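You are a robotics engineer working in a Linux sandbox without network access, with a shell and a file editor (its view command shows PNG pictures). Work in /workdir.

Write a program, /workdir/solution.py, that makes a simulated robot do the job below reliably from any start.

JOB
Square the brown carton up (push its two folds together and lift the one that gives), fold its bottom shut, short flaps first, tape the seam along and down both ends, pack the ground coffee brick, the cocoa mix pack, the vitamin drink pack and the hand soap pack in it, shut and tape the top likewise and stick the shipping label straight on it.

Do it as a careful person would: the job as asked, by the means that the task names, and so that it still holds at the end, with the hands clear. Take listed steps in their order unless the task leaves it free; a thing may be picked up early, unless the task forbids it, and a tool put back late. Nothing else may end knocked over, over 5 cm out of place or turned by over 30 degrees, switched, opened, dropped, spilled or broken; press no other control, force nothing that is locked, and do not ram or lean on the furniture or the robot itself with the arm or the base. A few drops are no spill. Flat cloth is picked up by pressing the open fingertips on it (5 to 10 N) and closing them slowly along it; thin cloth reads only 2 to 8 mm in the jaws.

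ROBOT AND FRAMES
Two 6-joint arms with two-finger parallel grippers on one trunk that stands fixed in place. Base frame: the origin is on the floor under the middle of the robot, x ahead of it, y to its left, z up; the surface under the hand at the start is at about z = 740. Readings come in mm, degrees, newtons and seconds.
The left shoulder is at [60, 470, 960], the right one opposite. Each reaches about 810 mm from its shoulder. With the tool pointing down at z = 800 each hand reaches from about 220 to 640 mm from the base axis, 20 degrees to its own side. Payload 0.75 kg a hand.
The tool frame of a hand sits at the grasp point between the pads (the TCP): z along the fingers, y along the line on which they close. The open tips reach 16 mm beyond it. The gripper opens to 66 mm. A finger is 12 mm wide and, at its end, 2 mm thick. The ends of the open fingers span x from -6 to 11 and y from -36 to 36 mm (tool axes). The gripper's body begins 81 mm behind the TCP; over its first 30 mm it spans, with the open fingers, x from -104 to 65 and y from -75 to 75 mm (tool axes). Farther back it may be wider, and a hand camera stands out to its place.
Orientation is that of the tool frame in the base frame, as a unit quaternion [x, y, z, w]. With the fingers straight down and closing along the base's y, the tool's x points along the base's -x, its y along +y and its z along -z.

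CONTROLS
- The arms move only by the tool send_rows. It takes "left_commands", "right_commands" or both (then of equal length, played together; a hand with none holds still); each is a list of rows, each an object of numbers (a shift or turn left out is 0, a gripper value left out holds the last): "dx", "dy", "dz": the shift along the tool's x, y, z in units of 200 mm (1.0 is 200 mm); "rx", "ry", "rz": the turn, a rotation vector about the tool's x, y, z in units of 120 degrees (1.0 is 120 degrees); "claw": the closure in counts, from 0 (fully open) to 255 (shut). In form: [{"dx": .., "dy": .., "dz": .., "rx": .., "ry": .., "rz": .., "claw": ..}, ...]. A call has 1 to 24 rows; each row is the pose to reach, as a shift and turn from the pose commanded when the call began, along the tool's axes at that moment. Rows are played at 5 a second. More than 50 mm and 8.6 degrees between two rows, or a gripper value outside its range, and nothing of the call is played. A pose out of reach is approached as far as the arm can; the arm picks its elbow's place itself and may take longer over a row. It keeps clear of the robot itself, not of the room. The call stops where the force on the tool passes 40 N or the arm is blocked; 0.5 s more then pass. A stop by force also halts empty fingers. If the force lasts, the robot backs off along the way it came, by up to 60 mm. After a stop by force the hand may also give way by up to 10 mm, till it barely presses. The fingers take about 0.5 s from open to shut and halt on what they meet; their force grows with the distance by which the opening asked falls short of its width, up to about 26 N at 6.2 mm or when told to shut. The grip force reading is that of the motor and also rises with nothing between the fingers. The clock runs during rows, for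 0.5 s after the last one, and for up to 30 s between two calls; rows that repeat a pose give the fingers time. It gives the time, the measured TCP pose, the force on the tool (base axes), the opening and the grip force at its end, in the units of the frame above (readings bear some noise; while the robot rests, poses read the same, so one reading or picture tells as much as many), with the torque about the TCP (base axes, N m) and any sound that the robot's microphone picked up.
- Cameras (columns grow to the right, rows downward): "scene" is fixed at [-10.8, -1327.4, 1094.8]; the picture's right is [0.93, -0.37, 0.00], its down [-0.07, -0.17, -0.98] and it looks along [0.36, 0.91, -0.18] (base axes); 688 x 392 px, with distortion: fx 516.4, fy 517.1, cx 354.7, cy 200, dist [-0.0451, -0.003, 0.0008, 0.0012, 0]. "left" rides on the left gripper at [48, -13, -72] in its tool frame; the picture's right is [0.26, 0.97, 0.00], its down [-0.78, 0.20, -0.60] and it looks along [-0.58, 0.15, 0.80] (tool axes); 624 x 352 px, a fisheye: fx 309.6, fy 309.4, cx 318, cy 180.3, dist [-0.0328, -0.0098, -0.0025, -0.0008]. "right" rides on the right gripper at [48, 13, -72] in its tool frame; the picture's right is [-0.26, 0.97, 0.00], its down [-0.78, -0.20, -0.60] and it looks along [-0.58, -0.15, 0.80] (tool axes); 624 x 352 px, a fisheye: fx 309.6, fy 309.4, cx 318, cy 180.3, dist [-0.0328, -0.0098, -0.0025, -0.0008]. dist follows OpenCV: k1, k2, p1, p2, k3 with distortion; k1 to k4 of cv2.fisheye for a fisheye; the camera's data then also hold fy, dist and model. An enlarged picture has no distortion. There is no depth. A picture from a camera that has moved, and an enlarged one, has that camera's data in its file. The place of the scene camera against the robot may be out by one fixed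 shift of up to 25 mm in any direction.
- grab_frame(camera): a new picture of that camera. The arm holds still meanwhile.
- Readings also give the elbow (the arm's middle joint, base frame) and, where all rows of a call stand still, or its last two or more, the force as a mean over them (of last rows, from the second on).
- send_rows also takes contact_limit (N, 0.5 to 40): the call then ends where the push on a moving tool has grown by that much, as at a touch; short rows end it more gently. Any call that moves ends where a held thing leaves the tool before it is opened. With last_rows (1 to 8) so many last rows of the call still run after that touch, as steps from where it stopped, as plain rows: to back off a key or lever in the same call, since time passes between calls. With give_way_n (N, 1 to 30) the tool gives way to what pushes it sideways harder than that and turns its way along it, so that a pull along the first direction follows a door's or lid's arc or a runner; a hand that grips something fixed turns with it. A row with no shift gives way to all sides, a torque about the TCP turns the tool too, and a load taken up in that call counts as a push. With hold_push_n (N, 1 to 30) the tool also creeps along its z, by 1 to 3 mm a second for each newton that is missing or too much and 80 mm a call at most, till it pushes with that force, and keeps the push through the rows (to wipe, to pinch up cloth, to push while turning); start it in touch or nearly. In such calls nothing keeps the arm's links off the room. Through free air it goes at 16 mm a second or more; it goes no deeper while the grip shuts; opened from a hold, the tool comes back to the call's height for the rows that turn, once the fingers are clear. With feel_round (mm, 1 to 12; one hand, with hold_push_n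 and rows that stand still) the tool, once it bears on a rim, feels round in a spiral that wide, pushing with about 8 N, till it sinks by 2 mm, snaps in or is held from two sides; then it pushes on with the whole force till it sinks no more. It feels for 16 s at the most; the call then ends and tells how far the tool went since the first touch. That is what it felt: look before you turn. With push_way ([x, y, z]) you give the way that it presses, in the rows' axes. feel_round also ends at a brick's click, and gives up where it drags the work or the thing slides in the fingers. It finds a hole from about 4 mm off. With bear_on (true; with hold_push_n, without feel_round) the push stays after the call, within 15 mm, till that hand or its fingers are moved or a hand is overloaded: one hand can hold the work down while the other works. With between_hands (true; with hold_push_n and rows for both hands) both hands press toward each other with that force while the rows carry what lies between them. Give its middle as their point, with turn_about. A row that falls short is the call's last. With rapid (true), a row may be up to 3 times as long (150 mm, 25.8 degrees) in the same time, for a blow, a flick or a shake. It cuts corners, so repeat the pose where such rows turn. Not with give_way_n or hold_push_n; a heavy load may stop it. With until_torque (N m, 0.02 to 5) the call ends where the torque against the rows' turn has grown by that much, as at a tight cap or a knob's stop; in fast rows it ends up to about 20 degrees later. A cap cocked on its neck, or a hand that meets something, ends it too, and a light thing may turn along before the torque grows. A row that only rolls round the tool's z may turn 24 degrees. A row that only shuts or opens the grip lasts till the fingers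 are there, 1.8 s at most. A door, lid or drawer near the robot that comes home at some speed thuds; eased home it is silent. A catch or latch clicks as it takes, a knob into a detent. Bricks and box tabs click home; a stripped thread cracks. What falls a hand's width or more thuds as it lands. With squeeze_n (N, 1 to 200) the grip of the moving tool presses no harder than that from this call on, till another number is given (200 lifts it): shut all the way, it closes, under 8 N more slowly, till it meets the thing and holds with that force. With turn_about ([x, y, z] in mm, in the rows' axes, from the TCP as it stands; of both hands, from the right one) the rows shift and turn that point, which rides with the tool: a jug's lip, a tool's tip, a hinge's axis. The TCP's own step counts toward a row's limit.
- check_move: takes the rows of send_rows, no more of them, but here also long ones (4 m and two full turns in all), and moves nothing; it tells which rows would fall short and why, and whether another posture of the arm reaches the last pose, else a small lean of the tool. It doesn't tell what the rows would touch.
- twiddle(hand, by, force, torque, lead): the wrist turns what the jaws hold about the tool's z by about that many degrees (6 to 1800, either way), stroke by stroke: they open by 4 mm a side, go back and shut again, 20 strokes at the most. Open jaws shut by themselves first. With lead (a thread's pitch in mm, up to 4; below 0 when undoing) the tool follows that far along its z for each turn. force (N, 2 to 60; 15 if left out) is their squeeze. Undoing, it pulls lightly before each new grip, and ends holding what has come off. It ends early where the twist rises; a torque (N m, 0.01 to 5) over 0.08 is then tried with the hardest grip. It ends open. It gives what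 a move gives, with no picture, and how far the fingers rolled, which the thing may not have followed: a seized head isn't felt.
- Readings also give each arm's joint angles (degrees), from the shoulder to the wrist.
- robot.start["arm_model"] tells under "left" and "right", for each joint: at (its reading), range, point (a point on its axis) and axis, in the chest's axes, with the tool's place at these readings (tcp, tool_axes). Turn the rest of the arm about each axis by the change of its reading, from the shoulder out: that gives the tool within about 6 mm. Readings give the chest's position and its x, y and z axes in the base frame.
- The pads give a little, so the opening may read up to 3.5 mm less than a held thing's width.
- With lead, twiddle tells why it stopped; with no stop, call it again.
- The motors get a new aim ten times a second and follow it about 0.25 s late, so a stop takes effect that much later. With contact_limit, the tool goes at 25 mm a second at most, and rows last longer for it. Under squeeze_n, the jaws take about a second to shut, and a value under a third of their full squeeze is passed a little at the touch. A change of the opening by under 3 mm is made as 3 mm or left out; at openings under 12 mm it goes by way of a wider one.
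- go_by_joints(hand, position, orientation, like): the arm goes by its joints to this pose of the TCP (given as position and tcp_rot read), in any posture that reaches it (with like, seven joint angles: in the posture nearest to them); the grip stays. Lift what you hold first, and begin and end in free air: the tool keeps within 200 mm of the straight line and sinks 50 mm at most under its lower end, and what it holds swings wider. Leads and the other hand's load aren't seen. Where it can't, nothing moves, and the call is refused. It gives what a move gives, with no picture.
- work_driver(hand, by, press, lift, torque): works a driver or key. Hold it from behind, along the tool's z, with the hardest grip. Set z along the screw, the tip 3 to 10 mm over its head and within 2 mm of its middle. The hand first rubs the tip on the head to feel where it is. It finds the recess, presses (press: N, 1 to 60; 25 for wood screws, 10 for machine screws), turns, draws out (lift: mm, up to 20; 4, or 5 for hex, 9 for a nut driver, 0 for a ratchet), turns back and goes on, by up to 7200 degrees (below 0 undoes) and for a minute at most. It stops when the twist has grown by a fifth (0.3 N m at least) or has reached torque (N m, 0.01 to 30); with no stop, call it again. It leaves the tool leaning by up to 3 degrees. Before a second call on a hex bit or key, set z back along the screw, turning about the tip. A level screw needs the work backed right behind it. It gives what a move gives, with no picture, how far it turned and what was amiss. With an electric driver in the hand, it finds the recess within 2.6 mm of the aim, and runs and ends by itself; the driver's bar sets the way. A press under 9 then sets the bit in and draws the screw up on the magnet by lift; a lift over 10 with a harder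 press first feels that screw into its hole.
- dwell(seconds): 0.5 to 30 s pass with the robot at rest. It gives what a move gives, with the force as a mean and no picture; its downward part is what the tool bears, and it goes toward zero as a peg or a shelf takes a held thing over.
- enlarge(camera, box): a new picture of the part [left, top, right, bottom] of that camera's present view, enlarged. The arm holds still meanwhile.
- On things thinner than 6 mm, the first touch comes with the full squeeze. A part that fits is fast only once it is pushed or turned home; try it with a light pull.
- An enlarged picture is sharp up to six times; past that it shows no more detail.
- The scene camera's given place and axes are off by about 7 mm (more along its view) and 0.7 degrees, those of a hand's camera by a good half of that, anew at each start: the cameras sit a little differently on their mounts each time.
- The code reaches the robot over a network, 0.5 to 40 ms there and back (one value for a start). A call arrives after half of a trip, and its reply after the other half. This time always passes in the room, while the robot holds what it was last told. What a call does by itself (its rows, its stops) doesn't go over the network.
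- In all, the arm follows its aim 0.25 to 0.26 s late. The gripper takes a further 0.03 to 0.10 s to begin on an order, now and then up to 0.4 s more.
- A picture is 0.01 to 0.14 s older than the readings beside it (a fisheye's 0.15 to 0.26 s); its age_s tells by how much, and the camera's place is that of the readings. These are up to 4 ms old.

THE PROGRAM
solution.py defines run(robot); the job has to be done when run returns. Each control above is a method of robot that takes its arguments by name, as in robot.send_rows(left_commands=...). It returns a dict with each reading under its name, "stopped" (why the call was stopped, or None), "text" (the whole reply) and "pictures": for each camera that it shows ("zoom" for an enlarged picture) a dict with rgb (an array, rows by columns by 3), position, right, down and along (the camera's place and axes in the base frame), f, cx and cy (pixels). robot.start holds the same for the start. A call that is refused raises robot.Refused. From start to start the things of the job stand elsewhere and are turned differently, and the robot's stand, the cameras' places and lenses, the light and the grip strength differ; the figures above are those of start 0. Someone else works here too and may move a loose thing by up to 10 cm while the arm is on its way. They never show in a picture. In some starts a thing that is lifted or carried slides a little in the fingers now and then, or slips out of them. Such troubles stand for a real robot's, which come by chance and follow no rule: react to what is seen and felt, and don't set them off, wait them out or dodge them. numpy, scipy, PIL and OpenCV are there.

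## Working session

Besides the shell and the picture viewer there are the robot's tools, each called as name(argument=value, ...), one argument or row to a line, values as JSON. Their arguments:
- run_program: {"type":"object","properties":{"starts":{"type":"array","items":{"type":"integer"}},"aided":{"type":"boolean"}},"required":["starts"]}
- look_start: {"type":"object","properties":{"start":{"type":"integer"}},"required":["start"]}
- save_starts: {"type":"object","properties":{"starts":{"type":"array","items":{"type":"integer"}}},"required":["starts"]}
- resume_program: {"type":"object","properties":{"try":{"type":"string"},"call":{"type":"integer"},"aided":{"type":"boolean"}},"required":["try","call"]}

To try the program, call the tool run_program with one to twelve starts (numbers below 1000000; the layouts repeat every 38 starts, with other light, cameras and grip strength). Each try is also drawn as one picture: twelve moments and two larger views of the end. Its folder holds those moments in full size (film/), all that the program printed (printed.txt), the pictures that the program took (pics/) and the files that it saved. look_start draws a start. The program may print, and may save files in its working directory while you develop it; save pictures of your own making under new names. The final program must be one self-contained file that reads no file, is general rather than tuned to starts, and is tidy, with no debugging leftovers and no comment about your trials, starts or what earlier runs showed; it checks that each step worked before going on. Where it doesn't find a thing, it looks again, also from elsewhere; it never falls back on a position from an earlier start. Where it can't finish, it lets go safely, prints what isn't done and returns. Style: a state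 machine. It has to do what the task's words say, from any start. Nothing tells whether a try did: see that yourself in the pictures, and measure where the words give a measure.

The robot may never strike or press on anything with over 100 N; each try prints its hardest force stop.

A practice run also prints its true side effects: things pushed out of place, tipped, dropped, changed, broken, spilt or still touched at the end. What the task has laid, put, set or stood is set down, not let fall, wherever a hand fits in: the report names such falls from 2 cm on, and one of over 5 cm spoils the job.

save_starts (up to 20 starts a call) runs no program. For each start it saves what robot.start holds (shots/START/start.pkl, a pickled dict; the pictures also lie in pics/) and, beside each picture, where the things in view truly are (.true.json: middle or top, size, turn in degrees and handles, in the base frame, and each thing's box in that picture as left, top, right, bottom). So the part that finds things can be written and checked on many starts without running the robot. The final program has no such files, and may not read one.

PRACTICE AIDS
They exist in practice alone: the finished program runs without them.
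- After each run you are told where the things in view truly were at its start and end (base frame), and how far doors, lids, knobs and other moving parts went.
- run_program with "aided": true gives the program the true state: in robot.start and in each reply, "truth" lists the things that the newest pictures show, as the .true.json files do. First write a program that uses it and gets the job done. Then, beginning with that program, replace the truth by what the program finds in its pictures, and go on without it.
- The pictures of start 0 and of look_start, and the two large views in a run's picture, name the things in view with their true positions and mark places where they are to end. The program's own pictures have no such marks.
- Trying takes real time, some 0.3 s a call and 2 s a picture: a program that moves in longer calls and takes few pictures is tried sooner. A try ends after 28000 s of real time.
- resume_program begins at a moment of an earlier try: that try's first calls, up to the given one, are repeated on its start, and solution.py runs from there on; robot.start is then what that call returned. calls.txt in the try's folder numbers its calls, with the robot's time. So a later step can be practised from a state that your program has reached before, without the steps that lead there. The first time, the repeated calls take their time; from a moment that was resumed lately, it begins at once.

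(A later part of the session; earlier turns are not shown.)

run_program(
  starts=[1,3,6,13],
  aided=true,
)

```text
start 1: the program ran to its end; ended at 64 s after 51 calls; force stops 0; side effects: none; picture: runs/056_start1/film.png
truly, at the start (base frame, mm): brown carton middle [376.0, -158.0, 742.0], turned -96.0 degrees; ground coffee brick middle [384.0, 50.0, 760.0], turned -168.0 degrees; brown carton inside top [331.0, -153.0, 818.0], turned -96.0 degrees; cocoa mix pack middle [295.0, 154.0, 758.0], turned 106.0 degrees; vitamin drink pack middle [415.0, 155.0, 755.0], turned 139.0 degrees; hand soap pack middle [520.0, 242.0, 755.0], turned 55.0 degrees; shipping label middle [534.0, 83.0, 815.0], turned -103.0 degrees; brown carton left wall middle [379.0, -123.0, 748.0], turned to 2.0 degrees (shut 90.0, open 0.0); brown carton left top flap middle [464.0, -132.0, 748.0], turned to 0.0 degrees (shut 90.0, open 0.0); brown carton left bottom flap middle [295.0, -114.0, 748.0], turned to 0.0 degrees (shut 90.0, open 0.0); brown carton front top flap middle [464.0, -167.0, 742.0], turned to 0.0 degrees (shut 90.0, open 0.0); brown carton front bottom flap middle [287.0, -148.0, 742.0], turned to 0.0 degrees (shut 90.0, open 0.0); brown carton back wall middle [360.0, -307.0, 751.0], turned to 178.0 degrees (shut 90.0, open 0.0); brown carton back top flap middle [448.0, -316.0, 751.0], turned to 0.0 degrees (shut 90.0, open 0.0); brown carton back bottom flap middle [272.0, -297.0, 751.0], turned to 0.0 degrees (shut 90.0, open 0.0); label feeder middle [560.0, 78.0, 777.0], turned -103.0 degrees
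truly, at the end (base frame, mm): brown carton middle [376.0, -158.0, 742.0], turned -96.0 degrees; ground coffee brick middle [384.0, 50.0, 760.0], turned -168.0 degrees; brown carton inside top [331.0, -153.0, 818.0], turned -96.0 degrees; cocoa mix pack middle [295.0, 154.0, 758.0], turned 106.0 degrees; vitamin drink pack middle [415.0, 155.0, 755.0], turned 139.0 degrees; hand soap pack middle [520.0, 242.0, 755.0], turned 55.0 degrees; shipping label middle [534.0, 83.0, 815.0], turned -103.0 degrees; brown carton back top flap middle [448.0, -316.0, 751.0], turned to 0.0 degrees (shut 90.0, open 0.0); red tape gun middle [520.0, -565.0, 769.0], turned 0.0 degrees; brown carton back wall middle [360.0, -307.0, 751.0], turned to 178.0 degrees (shut 90.0, open 0.0); label feeder middle [560.0, 78.0, 777.0], turned -103.0 degrees; brown carton front top flap middle [464.0, -167.0, 742.0], turned to 0.0 degrees (shut 90.0, open 0.0); brown carton back bottom flap middle [272.0, -297.0, 751.0], turned to 0.0 degrees (shut 90.0, open 0.0); brown carton left top flap middle [464.0, -132.0, 748.0], turned to 0.0 degrees (shut 90.0, open 0.0); brown carton left wall middle [379.0, -123.0, 748.0], turned to 2.0 degrees (shut 90.0, open 0.0); brown carton front bottom flap middle [287.0, -148.0, 742.0], turned to 0.0 degrees (shut 90.0, open 0.0)
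truly, parts that move: brown carton left wall turns from 90 (shut) to 0 (open) degrees: 2 at the start, 2 to 2 on the way, 2 at the end; brown carton left top flap turns from 90 (shut) to 0 (open) degrees: 0 at the start, 0 to 0 on the way, 0 at the end; brown carton left bottom flap turns from 90 (shut) to 0 (open) degrees: 0 at the start, 0 to 0 on the way, 0 at the end; brown carton front top flap turns from 90 (shut) to 0 (open) degrees: 0 at the start, 0 to 0 on the way, 0 at the end; brown carton front bottom flap turns from 90 (shut) to 0 (open) degrees: 0 at the start, 0 to 0 on the way, 0 at the end; brown carton back wall turns from 90 (shut) to 0 (open) degrees: 178 at the start, 178 to 178 on the way, 178 at the end; brown carton back top flap turns from 90 (shut) to 0 (open) degrees: 0 at the start, 0 to 0 on the way, 0 at the end; brown carton back bottom flap turns from 90 (shut) to 0 (open) degrees: 0 at the start, 0 to 0 on the way, 0 at the end

start 3: the program ran to its end; ended at 62 s after 49 calls; force stops 0; side effects: none; picture: runs/056_start3/film.png
truly, at the start (base frame, mm): brown carton middle [420.0, -185.0, 742.0], turned -90.0 degrees; ground coffee brick middle [315.0, 70.0, 760.0], turned 140.0 degrees; brown carton inside top [375.0, -185.0, 818.0], turned -90.0 degrees; cocoa mix pack middle [320.0, 167.0, 758.0], turned -4.0 degrees; vitamin drink pack middle [447.0, -21.0, 755.0], turned -7.0 degrees; hand soap pack middle [457.0, 192.0, 755.0], turned -129.0 degrees; shipping label middle [545.0, 50.0, 815.0], turned -90.0 degrees; brown carton left wall middle [420.0, -150.0, 748.0], turned to 2.0 degrees (shut 90.0, open 0.0); brown carton left bottom flap middle [335.0, -150.0, 748.0], turned to 0.0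 degrees (shut 90.0, open 0.0); brown carton front bottom flap middle [331.0, -185.0, 742.0], turned to 0.0 degrees (shut 90.0, open 0.0); brown carton left top flap middle [505.0, -150.0, 748.0], turned to 0.0 degrees (shut 90.0, open 0.0); brown carton front top flap middle [509.0, -185.0, 742.0], turned to 0.0 degrees (shut 90.0, open 0.0); brown carton back wall middle [420.0, -335.0, 751.0], turned to 178.0 degrees (shut 90.0, open 0.0); brown carton back bottom flap middle [331.0, -335.0, 751.0], turned to 0.0 degrees (shut 90.0, open 0.0); brown carton back top flap middle [509.0, -335.0, 751.0], turned to 0.0 degrees (shut 90.0, open 0.0); brown carton right wall middle [420.0, -370.0, 744.0], turned to 2.0 degrees (shut 90.0, open 0.0)
truly, at the end (base frame, mm): ground coffee brick middle [315.0, 70.0, 760.0], turned 140.0 degrees; brown carton inside top [375.0, -185.0, 818.0], turned -90.0 degrees; cocoa mix pack middle [320.0, 167.0, 758.0], turned -4.0 degrees; vitamin drink pack middle [447.0, -21.0, 755.0], turned -7.0 degrees; hand soap pack middle [457.0, 192.0, 755.0], turned -129.0 degrees; shipping label middle [545.0, 50.0, 815.0], turned -90.0 degrees; brown carton back top flap middle [509.0, -335.0, 751.0], turned to 0.0 degrees (shut 90.0, open 0.0); brown carton right top flap middle [505.0, -370.0, 744.0], turned to -0.0 degrees (shut 90.0, open 0.0); brown carton back wall middle [420.0, -335.0, 751.0], turned to 178.0 degrees (shut 90.0, open 0.0); brown carton right wall middle [420.0, -370.0, 744.0], turned to 2.0 degrees (shut 90.0, open 0.0); red tape gun middle [439.0, -576.0, 769.0], turned 10.0 degrees; brown carton right bottom flap middle [335.0, -370.0, 744.0], turned to -0.0 degrees (shut 90.0, open 0.0); brown carton back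 bottom flap middle [331.0, -335.0, 751.0], turned to 0.0 degrees (shut 90.0, open 0.0); brown carton front top flap middle [509.0, -185.0, 742.0], turned to 0.0 degrees (shut 90.0, open 0.0); brown carton left top flap middle [505.0, -150.0, 748.0], turned to 0.0 degrees (shut 90.0, open 0.0); label feeder middle [571.0, 50.0, 777.0], turned -90.0 degrees
truly, parts that move: brown carton left wall turns from 90 (shut) to 0 (open) degrees: 2 at the start, 2 to 2 on the way, 2 at the end; brown carton left bottom flap turns from 90 (shut) to 0 (open) degrees: 0 at the start, 0 to 0 on the way, 0 at the end; brown carton front bottom flap turns from 90 (shut) to 0 (open) degrees: 0 at the start, 0 to 0 on the way, 0 at the end; brown carton left top flap turns from 90 (shut) to 0 (open) degrees: 0 at the start, 0 to 0 on the way, 0 at the end; brown carton front top flap turns from 90 (shut) to 0 (open) degrees: 0 at the start, 0 to 0 on the way, 0 at the end; brown carton back wall turns from 90 (shut) to 0 (open) degrees: 178 at the start, 178 to 178 on the way, 178 at the end; brown carton back bottom flap turns from 90 (shut) to 0 (open) degrees: 0 at the start, 0 to 0 on the way, 0 at the end; brown carton back top flap turns from 90 (shut) to 0 (open) degrees: 0 at the start, 0 to 0 on the way, 0 at the end

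start 6: the program ran to its end; ended at 63 s after 52 calls; force stops 0; side effects: none; picture: runs/056_start6/film.png
truly, at the start (base frame, mm): brown carton middle [450.0, -263.0, 742.0], turned -78.0 degrees; ground coffee brick middle [326.0, -60.0, 760.0], turned 19.0 degrees; brown carton inside top [406.0, -272.0, 818.0], turned -78.0 degrees; cocoa mix pack middle [316.0, 46.0, 758.0], turned -158.0 degrees; vitamin drink pack middle [435.0, 65.0, 755.0], turned 141.0 degrees; hand soap pack middle [317.0, 169.0, 755.0], turned 8.0 degrees; shipping label middle [589.0, -33.0, 815.0], turned -122.0 degrees; brown carton left bottom flap middle [359.0, -246.0, 748.0], turned to 0.0 degrees (shut 90.0, open 0.0); brown carton front bottom flap middle [363.0, -281.0, 742.0], turned to 0.0 degrees (shut 90.0, open 0.0); brown carton left wall middle [442.0, -228.0, 748.0], turned to 2.0 degrees (shut 90.0, open 0.0); brown carton back bottom flap middle [394.0, -428.0, 751.0], turned to 0.0 degrees (shut 90.0, open 0.0); brown carton left top flap middle [525.0, -210.0, 748.0], turned to 0.0 degrees (shut 90.0, open 0.0); brown carton front top flap middle [537.0, -244.0, 742.0], turned to 0.0 degrees (shut 90.0, open 0.0); brown carton back wall middle [481.0, -409.0, 751.0], turned to 178.0 degrees (shut 90.0, open 0.0); brown carton right bottom flap middle [406.0, -461.0, 744.0], turned to -0.0 degrees (shut 90.0, open 0.0); brown carton right wall middle [489.0, -444.0, 744.0], turned to 2.0 degrees (shut 90.0, open 0.0)
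truly, at the end (base frame, mm): ground coffee brick middle [326.0, -60.0, 760.0], turned 19.0 degrees; brown carton inside top [406.0, -272.0, 818.0], turned -78.0 degrees; cocoa mix pack middle [316.0, 46.0, 758.0], turned -158.0 degrees; vitamin drink pack middle [435.0, 65.0, 755.0], turned 141.0 degrees; hand soap pack middle [317.0, 169.0, 755.0], turned 8.0 degrees; shipping label middle [589.0, -33.0, 815.0], turned -122.0 degrees; brown carton back wall middle [481.0, -409.0, 751.0], turned to 178.0 degrees (shut 90.0, open 0.0); brown carton back top flap middle [568.0, -390.0, 751.0], turned to 0.0 degrees (shut 90.0, open 0.0); brown carton right wall middle [489.0, -444.0, 744.0], turned to 2.0 degrees (shut 90.0, open 0.0); brown carton right top flap middle [572.0, -426.0, 744.0], turned to -0.0 degrees (shut 90.0, open 0.0); brown carton back bottom flap middle [394.0, -428.0, 751.0], turned to 0.0 degrees (shut 90.0, open 0.0); brown carton right bottom flap middle [406.0, -461.0, 744.0], turned to -0.0 degrees (shut 90.0, open 0.0); brown carton front top flap middle [537.0, -244.0, 742.0], turned to 0.0 degrees (shut 90.0, open 0.0); brown carton left wall middle [442.0, -228.0, 748.0], turned to 2.0 degrees (shut 90.0, open 0.0); brown carton left top flap middle [525.0, -210.0, 748.0], turned to 0.0 degrees (shut 90.0, open 0.0); brown carton front bottom flap middle [363.0, -281.0, 742.0], turned to 0.0 degrees (shut 90.0, open 0.0)
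truly, parts that move: brown carton left bottom flap turns from 90 (shut) to 0 (open) degrees: 0 at the start, 0 to 0 on the way, 0 at the end; brown carton front bottom flap turns from 90 (shut) to 0 (open) degrees: 0 at the start, 0 to 0 on the way, 0 at the end; brown carton left wall turns from 90 (shut) to 0 (open) degrees: 2 at the start, 2 to 2 on the way, 2 at the end; brown carton back bottom flap turns from 90 (shut) to 0 (open) degrees: 0 at the start, 0 to 0 on the way, 0 at the end; brown carton left top flap turns from 90 (shut) to 0 (open) degrees: 0 at the start, 0 to 0 on the way, 0 at the end; brown carton front top flap turns from 90 (shut) to 0 (open) degrees: 0 at the start, 0 to 0 on the way, 0 at the end; brown carton back wall turns from 90 (shut) to 0 (open) degrees: 178 at the start, 178 to 178 on the way, 178 at the end; brown carton right bottom flap turns from 90 (shut) to 0 (open) degrees: -0 at the start, -0 to -0 on the way, -0 at the end

start 13: the program ran to its end; ended at 61 s after 50 calls; force stops 0; side effects: none; picture: runs/056_start13/film.png
truly, at the start (base frame, mm): brown carton middle [380.0, -203.0, 742.0], turned 23.0 degrees; ground coffee brick middle [338.0, 23.0, 760.0], turned 2.0 degrees; brown carton inside top [398.0, -244.0, 818.0], turned 23.0 degrees; cocoa mix pack middle [322.0, 152.0, 758.0], turned -155.0 degrees; vitamin drink pack middle [494.0, 144.0, 755.0], turned 96.0 degrees; hand soap pack middle [437.0, 304.0, 755.0], turned -178.0 degrees; shipping label middle [603.0, 86.0, 815.0], turned -110.0 degrees; brown carton left wall middle [348.0, -216.0, 748.0], turned to 2.0 degrees (shut 90.0, open 0.0); brown carton left bottom flap middle [381.0, -295.0, 748.0], turned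 to 0.0 degrees (shut 90.0, open 0.0); brown carton front bottom flap middle [415.0, -285.0, 742.0], turned to 0.0 degrees (shut 90.0, open 0.0); brown carton left top flap middle [315.0, -138.0, 748.0], turned to 0.0 degrees (shut 90.0, open 0.0); brown carton back wall middle [518.0, -144.0, 751.0], turned to 178.0 degrees (shut 90.0, open 0.0); brown carton front top flap middle [346.0, -121.0, 742.0], turned to 0.0 degrees (shut 90.0, open 0.0); brown carton back bottom flap middle [553.0, -226.0, 751.0], turned to 0.0 degrees (shut 90.0, open 0.0); brown carton back top flap middle [484.0, -62.0, 751.0], turned to 0.0 degrees (shut 90.0, open 0.0); brown carton right bottom flap middle [584.0, -209.0, 744.0], turned to -0.0 degrees (shut 90.0, open 0.0)
truly, at the end (base frame, mm): brown carton middle [380.0, -203.0, 742.0], turned 23.0 degrees; ground coffee brick middle [338.0, 23.0, 760.0], turned 2.0 degrees; brown carton inside top [398.0, -244.0, 818.0], turned 23.0 degrees; cocoa mix pack middle [322.0, 152.0, 758.0], turned -155.0 degrees; vitamin drink pack middle [494.0, 144.0, 755.0], turned 96.0 degrees; hand soap pack middle [437.0, 304.0, 755.0], turned -178.0 degrees; shipping label middle [603.0, 86.0, 815.0], turned -110.0 degrees; red tape gun middle [535.0, -482.0, 769.0], turned 12.0 degrees; brown carton front bottom flap middle [415.0, -285.0, 742.0], turned to 0.0 degrees (shut 90.0, open 0.0); brown carton left bottom flap middle [381.0, -295.0, 748.0], turned to 0.0 degrees (shut 90.0, open 0.0); brown carton back bottom flap middle [553.0, -226.0, 751.0], turned to 0.0 degrees (shut 90.0, open 0.0); brown carton right bottom flap middle [584.0, -209.0, 744.0], turned to -0.0 degrees (shut 90.0, open 0.0); brown carton left wall middle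 [348.0, -216.0, 748.0], turned to 2.0 degrees (shut 90.0, open 0.0); brown carton back wall middle [518.0, -144.0, 751.0], turned to 178.0 degrees (shut 90.0, open 0.0); label feeder middle [628.0, 77.0, 777.0], turned -110.0 degrees; carton leaflet middle [829.0, -226.0, 873.0], turned -92.0 degrees
truly, parts that move: brown carton left wall turns from 90 (shut) to 0 (open) degrees: 2 at the start, 2 to 2 on the way, 2 at the end; brown carton left bottom flap turns from 90 (shut) to 0 (open) degrees: 0 at the start, 0 to 0 on the way, 0 at the end; brown carton front bottom flap turns from 90 (shut) to 0 (open) degrees: 0 at the start, 0 to 0 on the way, 0 at the end; brown carton left top flap turns from 90 (shut) to 0 (open) degrees: 0 at the start, 0 to 0 on the way, 0 at the end; brown carton back wall turns from 90 (shut) to 0 (open) degrees: 178 at the start, 178 to 178 on the way, 178 at the end; brown carton front top flap turns from 90 (shut) to 0 (open) degrees: 0 at the start, 0 to 0 on the way, 0 at the end; brown carton back bottom flap turns from 90 (shut) to 0 (open) degrees: 0 at the start, 0 to 0 on the way, 0 at the end; brown carton back top flap turns from 90 (shut) to 0 (open) degrees: 0 at the start, 0 to 0 on the way, 0 at the end
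```

```bash
cd /workdir; ls -ld --time-style=full-iso runs/* | tail -4; cat runs/05[6-9]*/out.txt
```

```text
drwxr-xr-x 4 agent agent 4096 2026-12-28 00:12:38.428629575 +0000 runs/056_start1
drwxr-xr-x 4 agent agent 4096 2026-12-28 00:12:35.696629575 +0000 runs/056_start13
drwxr-xr-x 4 agent agent 4096 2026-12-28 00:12:36.872629575 +0000 runs/056_start3
drwxr-xr-x 4 agent agent 4096 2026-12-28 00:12:34.688629575 +0000 runs/056_start6
Traceback (most recent call last):
  File "solution.py", line 6, in run
    try: exp.run(robot)
         ~~~~~~~^^^^^^^
  File "/workdir/dev/exp.py", line 21, in run
    print(r['clock'])
          ~^^^^^^^^^
KeyError: 'clock'

Traceback (most recent call last):
  File "solution.py", line 6, in run
    try: exp.run(robot)
         ~~~~~~~^^^^^^^
  File "/workdir/dev/exp.py", line 21, in run
    print(r['clock'])
          ~^^^^^^^^^
KeyError: 'clock'

Traceback (most recent call last):
  File "solution.py", line 6, in run
    try: exp.run(robot)
         ~~~~~~~^^^^^^^
  File "/workdir/dev/exp.py", line 21, in run
    print(r['clock'])
          ~^^^^^^^^^
KeyError: 'clock'

Traceback (most recent call last):
  File "solution.py", line 6, in run
    try: exp.run(robot)
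         ~~~~~~~^^^^^^^
  File "/workdir/dev/exp.py", line 21, in run
    print(r['clock'])
          ~^^^^^^^^^
KeyError: 'clock'
```

```bash
cd /workdir; sed -i "/print(r\['clock'\])/d" dev/exp.py; tail -3 dev/exp.py
```

```text
    for d in (-25*Z,25*Z,-25*X,25*X):
        rig.move({k:shift(rig[k].goal(),d) for k in SIDES},12); note('move'); rig.settle(*SIDES); note('settle')
    pickle.dump(log,open('log.pkl','wb'))
```

run_program(
  starts=[0,3,5,6,9,13,15,17],
  aided=true,
)

```text
start 0: the program ran to its end; ended at 62 s after 50 calls; force stops 0; side effects: none; picture: runs/057_start0/film.png
truly, at the start (base frame, mm): brown carton middle [420.0, -235.0, 742.0], turned -90.0 degrees; ground coffee brick middle [357.0, -82.0, 760.0], turned -180.0 degrees; brown carton inside top [375.0, -235.0, 818.0], turned -90.0 degrees; cocoa mix pack middle [340.0, 152.0, 758.0], turned -61.0 degrees; vitamin drink pack middle [445.0, -30.0, 755.0], turned -90.0 degrees; hand soap pack middle [308.0, 38.0, 755.0], turned -145.0 degrees; shipping label middle [545.0, 0.0, 815.0], turned -90.0 degrees; label feeder middle [571.0, 0.0, 777.0], turned -90.0 degrees; brown carton back wall middle [420.0, -385.0, 751.0], turned to 178.0 degrees (shut 90.0, open 0.0); brown carton back bottom flap middle [331.0, -385.0, 751.0], turned to 0.0 degrees (shut 90.0, open 0.0); brown carton front bottom flap middle [331.0, -235.0, 742.0], turned to 0.0 degrees (shut 90.0, open 0.0); brown carton left wall middle [420.0, -200.0, 748.0], turned to 2.0 degrees (shut 90.0, open 0.0); brown carton left bottom flap middle [335.0, -200.0, 748.0], turned to 0.0 degrees (shut 90.0, open 0.0); brown carton right wall middle [420.0, -420.0, 744.0], turned to 2.0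 degrees (shut 90.0, open 0.0); brown carton right bottom flap middle [335.0, -420.0, 744.0], turned to -0.0 degrees (shut 90.0, open 0.0); brown carton back top flap middle [509.0, -385.0, 751.0], turned to 0.0 degrees (shut 90.0, open 0.0)
truly, at the end (base frame, mm): ground coffee brick middle [357.0, -82.0, 760.0], turned -180.0 degrees; brown carton inside top [375.0, -235.0, 818.0], turned -90.0 degrees; cocoa mix pack middle [340.0, 152.0, 758.0], turned -61.0 degrees; vitamin drink pack middle [445.0, -30.0, 755.0], turned -90.0 degrees; hand soap pack middle [308.0, 38.0, 755.0], turned -145.0 degrees; shipping label middle [545.0, 0.0, 815.0], turned -90.0 degrees; brown carton back top flap middle [509.0, -385.0, 751.0], turned to 0.0 degrees (shut 90.0, open 0.0); brown carton back wall middle [420.0, -385.0, 751.0], turned to 178.0 degrees (shut 90.0, open 0.0); brown carton right wall middle [420.0, -420.0, 744.0], turned to 2.0 degrees (shut 90.0, open 0.0); brown carton front top flap middle [509.0, -235.0, 742.0], turned to 0.0 degrees (shut 90.0, open 0.0); brown carton back bottom flap middle [331.0, -385.0, 751.0], turned to 0.0 degrees (shut 90.0, open 0.0); brown carton right bottom flap middle [335.0, -420.0, 744.0], turned to -0.0 degrees (shut 90.0, open 0.0); brown carton left top flap middle [505.0, -200.0, 748.0], turned to 0.0 degrees (shut 90.0, open 0.0); brown carton left wall middle [420.0, -200.0, 748.0], turned to 2.0 degrees (shut 90.0, open 0.0); red tape gun middle [439.0, -626.0, 769.0], turned 10.0 degrees; brown carton front bottom flap middle [331.0, -235.0, 742.0], turned to 0.0 degrees (shut 90.0, open 0.0)
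truly, parts that move: brown carton back wall turns from 90 (shut) to 0 (open) degrees: 178 at the start, 178 to 178 on the way, 178 at the end; brown carton back bottom flap turns from 90 (shut) to 0 (open) degrees: 0 at the start, 0 to 0 on the way, 0 at the end; brown carton front bottom flap turns from 90 (shut) to 0 (open) degrees: 0 at the start, 0 to 0 on the way, 0 at the end; brown carton left wall turns from 90 (shut) to 0 (open) degrees: 2 at the start, 2 to 2 on the way, 2 at the end; brown carton left bottom flap turns from 90 (shut) to 0 (open) degrees: 0 at the start, 0 to 0 on the way, 0 at the end; brown carton right wall turns from 90 (shut) to 0 (open) degrees: 2 at the start, 2 to 2 on the way, 2 at the end; brown carton right bottom flap turns from 90 (shut) to 0 (open) degrees: -0 at the start, -0 to -0 on the way, -0 at the end; brown carton back top flap turns from 90 (shut) to 0 (open) degrees: 0 at the start, 0 to 0 on the way, 0 at the end

start 3: the program ran to its end; ended at 64 s after 52 calls; force stops 0; side effects: none; picture: runs/057_start3/film.png
truly, at the start (base frame, mm): brown carton middle [420.0, -185.0, 742.0], turned -90.0 degrees; ground coffee brick middle [315.0, 70.0, 760.0], turned 140.0 degrees; brown carton inside top [375.0, -185.0, 818.0], turned -90.0 degrees; cocoa mix pack middle [320.0, 167.0, 758.0], turned -4.0 degrees; vitamin drink pack middle [447.0, -21.0, 755.0], turned -7.0 degrees; hand soap pack middle [457.0, 192.0, 755.0], turned -129.0 degrees; shipping label middle [545.0, 50.0, 815.0], turned -90.0 degrees; brown carton left wall middle [420.0, -150.0, 748.0], turned to 2.0 degrees (shut 90.0, open 0.0); brown carton left bottom flap middle [335.0, -150.0, 748.0], turned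 to 0.0 degrees (shut 90.0, open 0.0); brown carton front bottom flap middle [331.0, -185.0, 742.0], turned to 0.0 degrees (shut 90.0, open 0.0); brown carton left top flap middle [505.0, -150.0, 748.0], turned to 0.0 degrees (shut 90.0, open 0.0); brown carton front top flap middle [509.0, -185.0, 742.0], turned to 0.0 degrees (shut 90.0, open 0.0); brown carton back wall middle [420.0, -335.0, 751.0], turned to 178.0 degrees (shut 90.0, open 0.0); brown carton back bottom flap middle [331.0, -335.0, 751.0], turned to 0.0 degrees (shut 90.0, open 0.0); brown carton back top flap middle [509.0, -335.0, 751.0], turned to 0.0 degrees (shut 90.0, open 0.0); brown carton right wall middle [420.0, -370.0, 744.0], turned to 2.0 degrees (shut 90.0, open 0.0)
truly, at the end (base frame, mm): ground coffee brick middle [315.0, 70.0, 760.0], turned 140.0 degrees; brown carton inside top [375.0, -185.0, 818.0], turned -90.0 degrees; cocoa mix pack middle [320.0, 167.0, 758.0], turned -4.0 degrees; vitamin drink pack middle [447.0, -21.0, 755.0], turned -7.0 degrees; hand soap pack middle [457.0, 192.0, 755.0], turned -129.0 degrees; shipping label middle [545.0, 50.0, 815.0], turned -90.0 degrees; brown carton back top flap middle [509.0, -335.0, 751.0], turned to 0.0 degrees (shut 90.0, open 0.0); brown carton right top flap middle [505.0, -370.0, 744.0], turned to -0.0 degrees (shut 90.0, open 0.0); brown carton back wall middle [420.0, -335.0, 751.0], turned to 178.0 degrees (shut 90.0, open 0.0); brown carton right wall middle [420.0, -370.0, 744.0], turned to 2.0 degrees (shut 90.0, open 0.0); red tape gun middle [439.0, -576.0, 769.0], turned 10.0 degrees; brown carton right bottom flap middle [335.0, -370.0, 744.0], turned to -0.0 degrees (shut 90.0, open 0.0); brown carton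 back bottom flap middle [331.0, -335.0, 751.0], turned to 0.0 degrees (shut 90.0, open 0.0); brown carton front top flap middle [509.0, -185.0, 742.0], turned to 0.0 degrees (shut 90.0, open 0.0); brown carton left top flap middle [505.0, -150.0, 748.0], turned to 0.0 degrees (shut 90.0, open 0.0); brown carton left wall middle [420.0, -150.0, 748.0], turned to 2.0 degrees (shut 90.0, open 0.0)
truly, parts that move: brown carton left wall turns from 90 (shut) to 0 (open) degrees: 2 at the start, 2 to 2 on the way, 2 at the end; brown carton left bottom flap turns from 90 (shut) to 0 (open) degrees: 0 at the start, 0 to 0 on the way, 0 at the end; brown carton front bottom flap turns from 90 (shut) to 0 (open) degrees: 0 at the start, 0 to 0 on the way, 0 at the end; brown carton left top flap turns from 90 (shut) to 0 (open) degrees: 0 at the start, 0 to 0 on the way, 0 at the end; brown carton front top flap turns from 90 (shut) to 0 (open) degrees: 0 at the start, 0 to 0 on the way, 0 at the end; brown carton back wall turns from 90 (shut) to 0 (open) degrees: 178 at the start, 178 to 178 on the way, 178 at the end; brown carton back bottom flap turns from 90 (shut) to 0 (open) degrees: 0 at the start, 0 to 0 on the way, 0 at the end; brown carton back top flap turns from 90 (shut) to 0 (open) degrees: 0 at the start, 0 to 0 on the way, 0 at the end

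start 5: the program ran to its end; ended at 63 s after 51 calls; force stops 0; side effects: none; picture: runs/057_start5/film.png
truly, at the start (base frame, mm): brown carton middle [414.0, -76.0, 742.0], turned -67.0 degrees; ground coffee brick middle [351.0, 153.0, 760.0], turned 85.0 degrees; brown carton inside top [373.0, -93.0, 818.0], turned -67.0 degrees; cocoa mix pack middle [387.0, 307.0, 758.0], turned 129.0 degrees; vitamin drink pack middle [478.0, 152.0, 755.0], turned 86.0 degrees; hand soap pack middle [585.0, 290.0, 755.0], turned -43.0 degrees; shipping label middle [643.0, 143.0, 815.0], turned -72.0 degrees; brown carton left bottom flap middle [322.0, -76.0, 748.0], turned to 0.0 degrees (shut 90.0, open 0.0); brown carton front bottom flap middle [332.0, -110.0, 742.0], turned to 0.0 degrees (shut 90.0, open 0.0); brown carton left wall middle [400.0, -44.0, 748.0], turned to 2.0 degrees (shut 90.0, open 0.0); brown carton back bottom flap middle [390.0, -249.0, 751.0], turned to 0.0 degrees (shut 90.0, open 0.0); brown carton back wall middle [472.0, -214.0, 751.0], turned to 178.0 degrees (shut 90.0, open 0.0); brown carton right bottom flap middle [407.0, -279.0, 744.0], turned to -0.0 degrees (shut 90.0, open 0.0); brown carton left top flap middle [478.0, -11.0, 748.0], turned to 0.0 degrees (shut 90.0, open 0.0); brown carton right wall middle [485.0, -247.0, 744.0], turned to 2.0 degrees (shut 90.0, open 0.0); brown carton front top flap middle [496.0, -42.0, 742.0], turned to 0.0 degrees (shut 90.0, open 0.0)
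truly, at the end (base frame, mm): brown carton middle [414.0, -76.0, 742.0], turned -67.0 degrees; ground coffee brick middle [351.0, 153.0, 760.0], turned 85.0 degrees; brown carton inside top [373.0, -93.0, 818.0], turned -67.0 degrees; cocoa mix pack middle [387.0, 307.0, 758.0], turned 129.0 degrees; vitamin drink pack middle [478.0, 152.0, 755.0], turned 86.0 degrees; hand soap pack middle [585.0, 290.0, 755.0], turned -43.0 degrees; shipping label middle [643.0, 143.0, 815.0], turned -72.0 degrees; red tape gun middle [508.0, -522.0, 769.0], turned 22.0 degrees; brown carton right wall middle [485.0, -247.0, 744.0], turned to 2.0 degrees (shut 90.0, open 0.0); brown carton right bottom flap middle [407.0, -279.0, 744.0], turned to -0.0 degrees (shut 90.0, open 0.0); brown carton back wall middle [472.0, -214.0, 751.0], turned to 178.0 degrees (shut 90.0, open 0.0); brown carton back bottom flap middle [390.0, -249.0, 751.0], turned to 0.0 degrees (shut 90.0, open 0.0); brown carton right top flap middle [564.0, -214.0, 744.0], turned to -0.0 degrees (shut 90.0, open 0.0); brown carton back top flap middle [554.0, -180.0, 751.0], turned to 0.0 degrees (shut 90.0, open 0.0); label feeder middle [668.0, 151.0, 777.0], turned -72.0 degrees; carton leaflet middle [831.0, -281.0, 873.0], turned -87.0 degrees
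truly, parts that move: brown carton left bottom flap turns from 90 (shut) to 0 (open) degrees: 0 at the start, 0 to 0 on the way, 0 at the end; brown carton front bottom flap turns from 90 (shut) to 0 (open) degrees: 0 at the start, 0 to 0 on the way, 0 at the end; brown carton left wall turns from 90 (shut) to 0 (open) degrees: 2 at the start, 2 to 2 on the way, 2 at the end; brown carton back bottom flap turns from 90 (shut) to 0 (open) degrees: 0 at the start, 0 to 0 on the way, 0 at the end; brown carton back wall turns from 90 (shut) to 0 (open) degrees: 178 at the start, 178 to 178 on the way, 178 at the end; brown carton right bottom flap turns from 90 (shut) to 0 (open) degrees: -0 at the start, -0 to -0 on the way, -0 at the end; brown carton left top flap turns from 90 (shut) to 0 (open) degrees: 0 at the start, 0 to 0 on the way, 0 at the end; brown carton right wall turns from 90 (shut) to 0 (open) degrees: 2 at the start, 2 to 2 on the way, 2 at the end

start 6: the program ran to its end; ended at 64 s after 52 calls; force stops 0; side effects: none; picture: runs/057_start6/film.png
truly, at the start (base frame, mm): brown carton middle [450.0, -263.0, 742.0], turned -78.0 degrees; ground coffee brick middle [326.0, -60.0, 760.0], turned 19.0 degrees; brown carton inside top [406.0, -272.0, 818.0], turned -78.0 degrees; cocoa mix pack middle [316.0, 46.0, 758.0], turned -158.0 degrees; vitamin drink pack middle [435.0, 65.0, 755.0], turned 141.0 degrees; hand soap pack middle [317.0, 169.0, 755.0], turned 8.0 degrees; shipping label middle [589.0, -33.0, 815.0], turned -122.0 degrees; brown carton left bottom flap middle [359.0, -246.0, 748.0], turned to 0.0 degrees (shut 90.0, open 0.0); brown carton front bottom flap middle [363.0, -281.0, 742.0],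 turned to 0.0 degrees (shut 90.0, open 0.0); brown carton left wall middle [442.0, -228.0, 748.0], turned to 2.0 degrees (shut 90.0, open 0.0); brown carton back bottom flap middle [394.0, -428.0, 751.0], turned to 0.0 degrees (shut 90.0, open 0.0); brown carton left top flap middle [525.0, -210.0, 748.0], turned to 0.0 degrees (shut 90.0, open 0.0); brown carton front top flap middle [537.0, -244.0, 742.0], turned to 0.0 degrees (shut 90.0, open 0.0); brown carton back wall middle [481.0, -409.0, 751.0], turned to 178.0 degrees (shut 90.0, open 0.0); brown carton right bottom flap middle [406.0, -461.0, 744.0], turned to -0.0 degrees (shut 90.0, open 0.0); brown carton right wall middle [489.0, -444.0, 744.0], turned to 2.0 degrees (shut 90.0, open 0.0)
truly, at the end (base frame, mm): ground coffee brick middle [326.0, -60.0, 760.0], turned 19.0 degrees; brown carton inside top [406.0, -272.0, 818.0], turned -78.0 degrees; cocoa mix pack middle [316.0, 46.0, 758.0], turned -158.0 degrees; vitamin drink pack middle [435.0, 65.0, 755.0], turned 141.0 degrees; hand soap pack middle [317.0, 169.0, 755.0], turned 8.0 degrees; shipping label middle [589.0, -33.0, 815.0], turned -122.0 degrees; brown carton back wall middle [481.0, -409.0, 751.0], turned to 178.0 degrees (shut 90.0, open 0.0); brown carton back top flap middle [568.0, -390.0, 751.0], turned to 0.0 degrees (shut 90.0, open 0.0); brown carton right wall middle [489.0, -444.0, 744.0], turned to 2.0 degrees (shut 90.0, open 0.0); brown carton right top flap middle [572.0, -426.0, 744.0], turned to -0.0 degrees (shut 90.0, open 0.0); brown carton back bottom flap middle [394.0, -428.0, 751.0], turned to 0.0 degrees (shut 90.0, open 0.0); brown carton right bottom flap middle [406.0, -461.0, 744.0], turned to -0.0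 degrees (shut 90.0, open 0.0); brown carton front top flap middle [537.0, -244.0, 742.0], turned to 0.0 degrees (shut 90.0, open 0.0); brown carton left wall middle [442.0, -228.0, 748.0], turned to 2.0 degrees (shut 90.0, open 0.0); brown carton left top flap middle [525.0, -210.0, 748.0], turned to 0.0 degrees (shut 90.0, open 0.0); brown carton front bottom flap middle [363.0, -281.0, 742.0], turned to 0.0 degrees (shut 90.0, open 0.0)
truly, parts that move: brown carton left bottom flap turns from 90 (shut) to 0 (open) degrees: 0 at the start, 0 to 0 on the way, 0 at the end; brown carton front bottom flap turns from 90 (shut) to 0 (open) degrees: 0 at the start, 0 to 0 on the way, 0 at the end; brown carton left wall turns from 90 (shut) to 0 (open) degrees: 2 at the start, 2 to 2 on the way, 2 at the end; brown carton back bottom flap turns from 90 (shut) to 0 (open) degrees: 0 at the start, 0 to 0 on the way, 0 at the end; brown carton left top flap turns from 90 (shut) to 0 (open) degrees: 0 at the start, 0 to 0 on the way, 0 at the end; brown carton front top flap turns from 90 (shut) to 0 (open) degrees: 0 at the start, 0 to 0 on the way, 0 at the end; brown carton back wall turns from 90 (shut) to 0 (open) degrees: 178 at the start, 178 to 178 on the way, 178 at the end; brown carton right bottom flap turns from 90 (shut) to 0 (open) degrees: -0 at the start, -0 to -0 on the way, -0 at the end

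start 9: the program ran to its end; ended at 64 s after 51 calls; force stops 0; side effects: none; picture: runs/057_start9/film.png
truly, at the start (base frame, mm): brown carton middle [468.0, -40.0, 742.0], turned -77.0 degrees; ground coffee brick middle [324.0, 148.0, 760.0], turned -87.0 degrees; brown carton inside top [425.0, -50.0, 818.0], turned -77.0 degrees; cocoa mix pack middle [317.0, 331.0, 758.0], turned 101.0 degrees; vitamin drink pack middle [435.0, 164.0, 755.0], turned -99.0 degrees; hand soap pack middle [412.0, 307.0, 755.0], turned -136.0 degrees; shipping label middle [552.0, 179.0, 815.0], turned -72.0 degrees; label feeder middle [576.0, 187.0, 777.0], turned -72.0 degrees; brown carton left bottom flap middle [378.0, -24.0, 748.0], turned to 0.0 degrees (shut 90.0, open 0.0); brown carton front bottom flap middle [382.0, -60.0, 742.0], turned to 0.0 degrees (shut 90.0, open 0.0); brown carton left wall middle [460.0, -6.0, 748.0], turned to 2.0 degrees (shut 90.0, open 0.0); brown carton left top flap middle [543.0, 13.0, 748.0], turned to 0.0 degrees (shut 90.0, open 0.0); brown carton back bottom flap middle [415.0, -206.0, 751.0], turned to 0.0 degrees (shut 90.0, open 0.0); brown carton right bottom flap middle [426.0, -239.0, 744.0], turned to -0.0 degrees (shut 90.0, open 0.0); brown carton front top flap middle [555.0, -20.0, 742.0], turned to 0.0 degrees (shut 90.0, open 0.0); brown carton back wall middle [501.0, -186.0, 751.0], turned to 178.0 degrees (shut 90.0, open 0.0)
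truly, at the end (base frame, mm): brown carton middle [468.0, -40.0, 742.0], turned -77.0 degrees; ground coffee brick middle [324.0, 148.0, 760.0], turned -87.0 degrees; brown carton inside top [425.0, -50.0, 818.0], turned -77.0 degrees; cocoa mix pack middle [317.0, 331.0, 758.0], turned 101.0 degrees; vitamin drink pack middle [435.0, 164.0, 755.0], turned -99.0 degrees; hand soap pack middle [412.0, 307.0, 755.0], turned -136.0 degrees; shipping label middle [552.0, 179.0, 815.0], turned -72.0 degrees; red tape gun middle [463.0, -422.0, 769.0], turned 14.0 degrees; label feeder middle [576.0, 187.0, 777.0], turned -72.0 degrees; brown carton right wall middle [509.0, -221.0, 744.0], turned to 2.0 degrees (shut 90.0, open 0.0); brown carton right bottom flap middle [426.0, -239.0, 744.0], turned to -0.0 degrees (shut 90.0, open 0.0); brown carton back wall middle [501.0, -186.0, 751.0], turned to 178.0 degrees (shut 90.0, open 0.0); brown carton back bottom flap middle [415.0, -206.0, 751.0], turned to 0.0 degrees (shut 90.0, open 0.0); brown carton right top flap middle [592.0, -202.0, 744.0], turned to -0.0 degrees (shut 90.0, open 0.0); brown carton back top flap middle [588.0, -166.0, 751.0], turned to 0.0 degrees (shut 90.0, open 0.0); brown carton left top flap middle [543.0, 13.0, 748.0], turned to 0.0 degrees (shut 90.0, open 0.0)
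truly, parts that move: brown carton left bottom flap turns from 90 (shut) to 0 (open) degrees: 0 at the start, 0 to 0 on the way, 0 at the end; brown carton front bottom flap turns from 90 (shut) to 0 (open) degrees: 0 at the start, 0 to 0 on the way, 0 at the end; brown carton left wall turns from 90 (shut) to 0 (open) degrees: 2 at the start, 2 to 2 on the way, 2 at the end; brown carton left top flap turns from 90 (shut) to 0 (open) degrees: 0 at the start, 0 to 0 on the way, 0 at the end; brown carton back bottom flap turns from 90 (shut) to 0 (open) degrees: 0 at the start, 0 to 0 on the way, 0 at the end; brown carton right bottom flap turns from 90 (shut) to 0 (open) degrees: -0 at the start, -0 to -0 on the way, -0 at the end; brown carton front top flap turns from 90 (shut) to 0 (open) degrees: 0 at the start, 0 to 0 on the way, 0 at the end; brown carton back wall turns from 90 (shut) to 0 (open) degrees: 178 at the start, 178 to 178 on the way, 178 at the end

start 13: the program ran to its end; ended at 59 s after 47 calls; force stops 0; side effects: none; picture: runs/057_start13/film.png
truly, at the start (base frame, mm): brown carton middle [380.0, -203.0, 742.0], turned 23.0 degrees; ground coffee brick middle [338.0, 23.0, 760.0], turned 2.0 degrees; brown carton inside top [398.0, -244.0, 818.0], turned 23.0 degrees; cocoa mix pack middle [322.0, 152.0, 758.0], turned -155.0 degrees; vitamin drink pack middle [494.0, 144.0, 755.0], turned 96.0 degrees; hand soap pack middle [437.0, 304.0, 755.0], turned -178.0 degrees; shipping label middle [603.0, 86.0, 815.0], turned -110.0 degrees; brown carton left wall middle [348.0, -216.0, 748.0], turned to 2.0 degrees (shut 90.0, open 0.0); brown carton left bottom flap middle [381.0, -295.0, 748.0], turned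 to 0.0 degrees (shut 90.0, open 0.0); brown carton front bottom flap middle [415.0, -285.0, 742.0], turned to 0.0 degrees (shut 90.0, open 0.0); brown carton left top flap middle [315.0, -138.0, 748.0], turned to 0.0 degrees (shut 90.0, open 0.0); brown carton back wall middle [518.0, -144.0, 751.0], turned to 178.0 degrees (shut 90.0, open 0.0); brown carton front top flap middle [346.0, -121.0, 742.0], turned to 0.0 degrees (shut 90.0, open 0.0); brown carton back bottom flap middle [553.0, -226.0, 751.0], turned to 0.0 degrees (shut 90.0, open 0.0); brown carton back top flap middle [484.0, -62.0, 751.0], turned to 0.0 degrees (shut 90.0, open 0.0); brown carton right bottom flap middle [584.0, -209.0, 744.0], turned to -0.0 degrees (shut 90.0, open 0.0)
truly, at the end (base frame, mm): brown carton middle [380.0, -203.0, 742.0], turned 23.0 degrees; ground coffee brick middle [338.0, 23.0, 760.0], turned 2.0 degrees; brown carton inside top [398.0, -244.0, 818.0], turned 23.0 degrees; cocoa mix pack middle [322.0, 152.0, 758.0], turned -155.0 degrees; vitamin drink pack middle [494.0, 144.0, 755.0], turned 96.0 degrees; hand soap pack middle [437.0, 304.0, 755.0], turned -178.0 degrees; shipping label middle [603.0, 86.0, 815.0], turned -110.0 degrees; red tape gun middle [535.0, -482.0, 769.0], turned 12.0 degrees; brown carton front bottom flap middle [415.0, -285.0, 742.0], turned to 0.0 degrees (shut 90.0, open 0.0); brown carton left bottom flap middle [381.0, -295.0, 748.0], turned to 0.0 degrees (shut 90.0, open 0.0); brown carton back bottom flap middle [553.0, -226.0, 751.0], turned to 0.0 degrees (shut 90.0, open 0.0); brown carton right bottom flap middle [584.0, -209.0, 744.0], turned to -0.0 degrees (shut 90.0, open 0.0); brown carton left wall middle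 [348.0, -216.0, 748.0], turned to 2.0 degrees (shut 90.0, open 0.0); brown carton back wall middle [518.0, -144.0, 751.0], turned to 178.0 degrees (shut 90.0, open 0.0); label feeder middle [628.0, 77.0, 777.0], turned -110.0 degrees; carton leaflet middle [829.0, -226.0, 873.0], turned -92.0 degrees
truly, parts that move: brown carton left wall turns from 90 (shut) to 0 (open) degrees: 2 at the start, 2 to 2 on the way, 2 at the end; brown carton left bottom flap turns from 90 (shut) to 0 (open) degrees: 0 at the start, 0 to 0 on the way, 0 at the end; brown carton front bottom flap turns from 90 (shut) to 0 (open) degrees: 0 at the start, 0 to 0 on the way, 0 at the end; brown carton left top flap turns from 90 (shut) to 0 (open) degrees: 0 at the start, 0 to 0 on the way, 0 at the end; brown carton back wall turns from 90 (shut) to 0 (open) degrees: 178 at the start, 178 to 178 on the way, 178 at the end; brown carton front top flap turns from 90 (shut) to 0 (open) degrees: 0 at the start, 0 to 0 on the way, 0 at the end; brown carton back bottom flap turns from 90 (shut) to 0 (open) degrees: 0 at the start, 0 to 0 on the way, 0 at the end; brown carton back top flap turns from 90 (shut) to 0 (open) degrees: 0 at the start, 0 to 0 on the way, 0 at the end

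start 15: the program ran to its end; ended at 62 s after 50 calls; force stops 0; side effects: none; picture: runs/057_start15/film.png
truly, at the start (base frame, mm): ground coffee brick middle [379.0, 73.0, 760.0], turned -82.0 degrees; brown carton inside top [485.0, -157.0, 818.0], turned -93.0 degrees; cocoa mix pack middle [357.0, 206.0, 758.0], turned 74.0 degrees; vitamin drink pack middle [534.0, 32.0, 755.0], turned 45.0 degrees; hand soap pack middle [517.0, 145.0, 755.0], turned -134.0 degrees; shipping label middle [656.0, 88.0, 815.0], turned -113.0 degrees; brown carton left bottom flap middle [446.0, -120.0, 748.0], turned to 0.0 degrees (shut 90.0, open 0.0); brown carton front bottom flap middle [441.0, -155.0, 742.0], turned to 0.0 degrees (shut 90.0, open 0.0); brown carton back bottom flap middle [433.0, -305.0, 751.0], turned to 0.0 degrees (shut 90.0, open 0.0); brown carton right bottom flap middle [435.0, -340.0, 744.0], turned to -0.0 degrees (shut 90.0, open 0.0); brown carton left wall middle [531.0, -125.0, 748.0], turned to 2.0 degrees (shut 90.0, open 0.0); brown carton back wall middle [521.0, -309.0, 751.0], turned to 178.0 degrees (shut 90.0, open 0.0); brown carton right wall middle [519.0, -345.0, 744.0], turned to 2.0 degrees (shut 90.0, open 0.0); brown carton left top flap middle [616.0, -129.0, 748.0], turned to 0.0 degrees (shut 90.0, open 0.0); brown carton front top flap middle [618.0, -165.0, 742.0], turned to 0.0 degrees (shut 90.0, open 0.0); label feeder middle [680.0, 77.0, 777.0], turned -113.0 degrees
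truly, at the end (base frame, mm): brown carton middle [529.0, -160.0, 742.0], turned -93.0 degrees; ground coffee brick middle [379.0, 73.0, 760.0], turned -82.0 degrees; brown carton inside top [485.0, -157.0, 818.0], turned -93.0 degrees; cocoa mix pack middle [357.0, 206.0, 758.0], turned 74.0 degrees; vitamin drink pack middle [534.0, 32.0, 755.0], turned 45.0 degrees; hand soap pack middle [517.0, 145.0, 755.0], turned -134.0 degrees; shipping label middle [656.0, 88.0, 815.0], turned -113.0 degrees; brown carton right wall middle [519.0, -345.0, 744.0], turned to 2.0 degrees (shut 90.0, open 0.0); brown carton back wall middle [521.0, -309.0, 751.0], turned to 178.0 degrees (shut 90.0, open 0.0); red tape gun middle [569.0, -502.0, 769.0], turned 10.0 degrees; brown carton right bottom flap middle [435.0, -340.0, 744.0], turned to -0.0 degrees (shut 90.0, open 0.0); brown carton right top flap middle [604.0, -349.0, 744.0], turned to -0.0 degrees (shut 90.0, open 0.0); brown carton back bottom flap middle [433.0, -305.0, 751.0], turned to 0.0 degrees (shut 90.0, open 0.0); brown carton back top flap middle [610.0, -314.0, 751.0], turned to 0.0 degrees (shut 90.0, open 0.0); brown carton front bottom flap middle [441.0, -155.0, 742.0], turned to 0.0 degrees (shut 90.0, open 0.0); brown carton front top flap middle [618.0, -165.0, 742.0], turned to 0.0 degrees (shut 90.0, open 0.0)
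truly, parts that move: brown carton left bottom flap turns from 90 (shut) to 0 (open) degrees: 0 at the start, 0 to 0 on the way, 0 at the end; brown carton front bottom flap turns from 90 (shut) to 0 (open) degrees: 0 at the start, 0 to 0 on the way, 0 at the end; brown carton back bottom flap turns from 90 (shut) to 0 (open) degrees: 0 at the start, 0 to 0 on the way, 0 at the end; brown carton right bottom flap turns from 90 (shut) to 0 (open) degrees: -0 at the start, -0 to -0 on the way, -0 at the end; brown carton left wall turns from 90 (shut) to 0 (open) degrees: 2 at the start, 2 to 2 on the way, 2 at the end; brown carton back wall turns from 90 (shut) to 0 (open) degrees: 178 at the start, 178 to 178 on the way, 178 at the end; brown carton right wall turns from 90 (shut) to 0 (open) degrees: 2 at the start, 2 to 2 on the way, 2 at the end; brown carton left top flap turns from 90 (shut) to 0 (open) degrees: 0 at the start, 0 to 0 on the way, 0 at the end

start 17: the program ran to its end; ended at 63 s after 52 calls; force stops 0; side effects: none; picture: runs/057_start17/film.png
truly, at the start (base frame, mm): brown carton middle [404.0, -144.0, 742.0], turned -105.0 degrees; ground coffee brick middle [481.0, 189.0, 760.0], turned -108.0 degrees; brown carton inside top [361.0, -133.0, 818.0], turned -105.0 degrees; cocoa mix pack middle [291.0, 173.0, 758.0], turned 89.0 degrees; vitamin drink pack middle [412.0, 71.0, 755.0], turned 70.0 degrees; hand soap pack middle [386.0, 225.0, 755.0], turned -101.0 degrees; shipping label middle [611.0, 62.0, 815.0], turned -56.0 degrees; brown carton left bottom flap middle [331.0, -88.0, 748.0], turned to 0.0 degrees (shut 90.0, open 0.0); brown carton front bottom flap middle [318.0, -121.0, 742.0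], turned to 0.0 degrees (shut 90.0, open 0.0); brown carton left wall middle [413.0, -110.0, 748.0], turned to 2.0 degrees (shut 90.0, open 0.0); brown carton back bottom flap middle [280.0, -266.0, 751.0], turned to 0.0 degrees (shut 90.0, open 0.0); brown carton back wall middle [366.0, -289.0, 751.0], turned to 178.0 degrees (shut 90.0, open 0.0); brown carton left top flap middle [495.0, -132.0, 748.0], turned to 0.0 degrees (shut 90.0, open 0.0); brown carton front top flap middle [490.0, -167.0, 742.0], turned to 0.0 degrees (shut 90.0, open 0.0); label feeder middle [632.0, 77.0, 777.0], turned -56.0 degrees; brown carton back top flap middle [452.0, -312.0, 751.0], turned to 0.0 degrees (shut 90.0, open 0.0)
truly, at the end (base frame, mm): brown carton middle [404.0, -144.0, 742.0], turned -105.0 degrees; ground coffee brick middle [481.0, 189.0, 760.0], turned -108.0 degrees; brown carton inside top [361.0, -133.0, 818.0], turned -105.0 degrees; cocoa mix pack middle [291.0, 173.0, 758.0], turned 89.0 degrees; vitamin drink pack middle [412.0, 71.0, 755.0], turned 70.0 degrees; hand soap pack middle [386.0, 225.0, 755.0], turned -101.0 degrees; shipping label middle [611.0, 62.0, 815.0], turned -56.0 degrees; brown carton back top flap middle [452.0, -312.0, 751.0], turned to 0.0 degrees (shut 90.0, open 0.0); red tape gun middle [509.0, -556.0, 769.0], turned 21.0 degrees; brown carton back wall middle [366.0, -289.0, 751.0], turned to 178.0 degrees (shut 90.0, open 0.0); brown carton front top flap middle [490.0, -167.0, 742.0], turned to 0.0 degrees (shut 90.0, open 0.0); label feeder middle [632.0, 77.0, 777.0], turned -56.0 degrees; carton leaflet middle [812.0, -300.0, 873.0], turned -86.0 degrees; brown carton left top flap middle [495.0, -132.0, 748.0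], turned to 0.0 degrees (shut 90.0, open 0.0); brown carton back bottom flap middle [280.0, -266.0, 751.0], turned to 0.0 degrees (shut 90.0, open 0.0); brown carton left wall middle [413.0, -110.0, 748.0], turned to 2.0 degrees (shut 90.0, open 0.0)
truly, parts that move: brown carton left bottom flap turns from 90 (shut) to 0 (open) degrees: 0 at the start, 0 to 0 on the way, 0 at the end; brown carton front bottom flap turns from 90 (shut) to 0 (open) degrees: 0 at the start, 0 to 0 on the way, 0 at the end; brown carton left wall turns from 90 (shut) to 0 (open) degrees: 2 at the start, 2 to 2 on the way, 2 at the end; brown carton back bottom flap turns from 90 (shut) to 0 (open) degrees: 0 at the start, 0 to 0 on the way, 0 at the end; brown carton back wall turns from 90 (shut) to 0 (open) degrees: 178 at the start, 178 to 178 on the way, 178 at the end; brown carton left top flap turns from 90 (shut) to 0 (open) degrees: 0 at the start, 0 to 0 on the way, 0 at the end; brown carton front top flap turns from 90 (shut) to 0 (open) degrees: 0 at the start, 0 to 0 on the way, 0 at the end; brown carton back top flap turns from 90 (shut) to 0 (open) degrees: 0 at the start, 0 to 0 on the way, 0 at the end
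```

```bash
cd /workdir; ls -ld --time-style=full-iso runs/057* | awk '{print $7,$9}'; cat runs/057*/out.txt; ls -la runs/057_start0 | head -20
```

```text
00:14:01.676629575 runs/057_start0
00:14:00.548629575 runs/057_start13
00:14:00.960629575 runs/057_start15
00:14:21.904629575 runs/057_start17
00:14:16.920629575 runs/057_start3
00:14:21.724629575 runs/057_start5
00:14:00.744629575 runs/057_start6
00:14:21.256629575 runs/057_start9
total 13728
drwxr-xr-x  4 agent agent     4096 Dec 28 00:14 .
drwxr-xr-x 69 agent agent     4096 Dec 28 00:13 ..
-rw-r--r--  1 agent agent      975 Jan  1  1970 calls.txt
drwxr-xr-x  2 agent agent     4096 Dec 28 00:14 film
-rw-r--r--  1 agent agent  1302041 Jan  1  1970 film.png
-rw-r--r--  1 agent agent 12730046 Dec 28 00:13 log.pkl
-rw-r--r--  1 agent agent        0 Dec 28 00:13 out.txt
drwxr-xr-x  2 agent agent     4096 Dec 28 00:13 pics
-rw-r--r--  1 agent agent        0 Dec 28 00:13 printed.txt
-rw-r--r--  1 agent agent      256 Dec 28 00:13 solution.py
```

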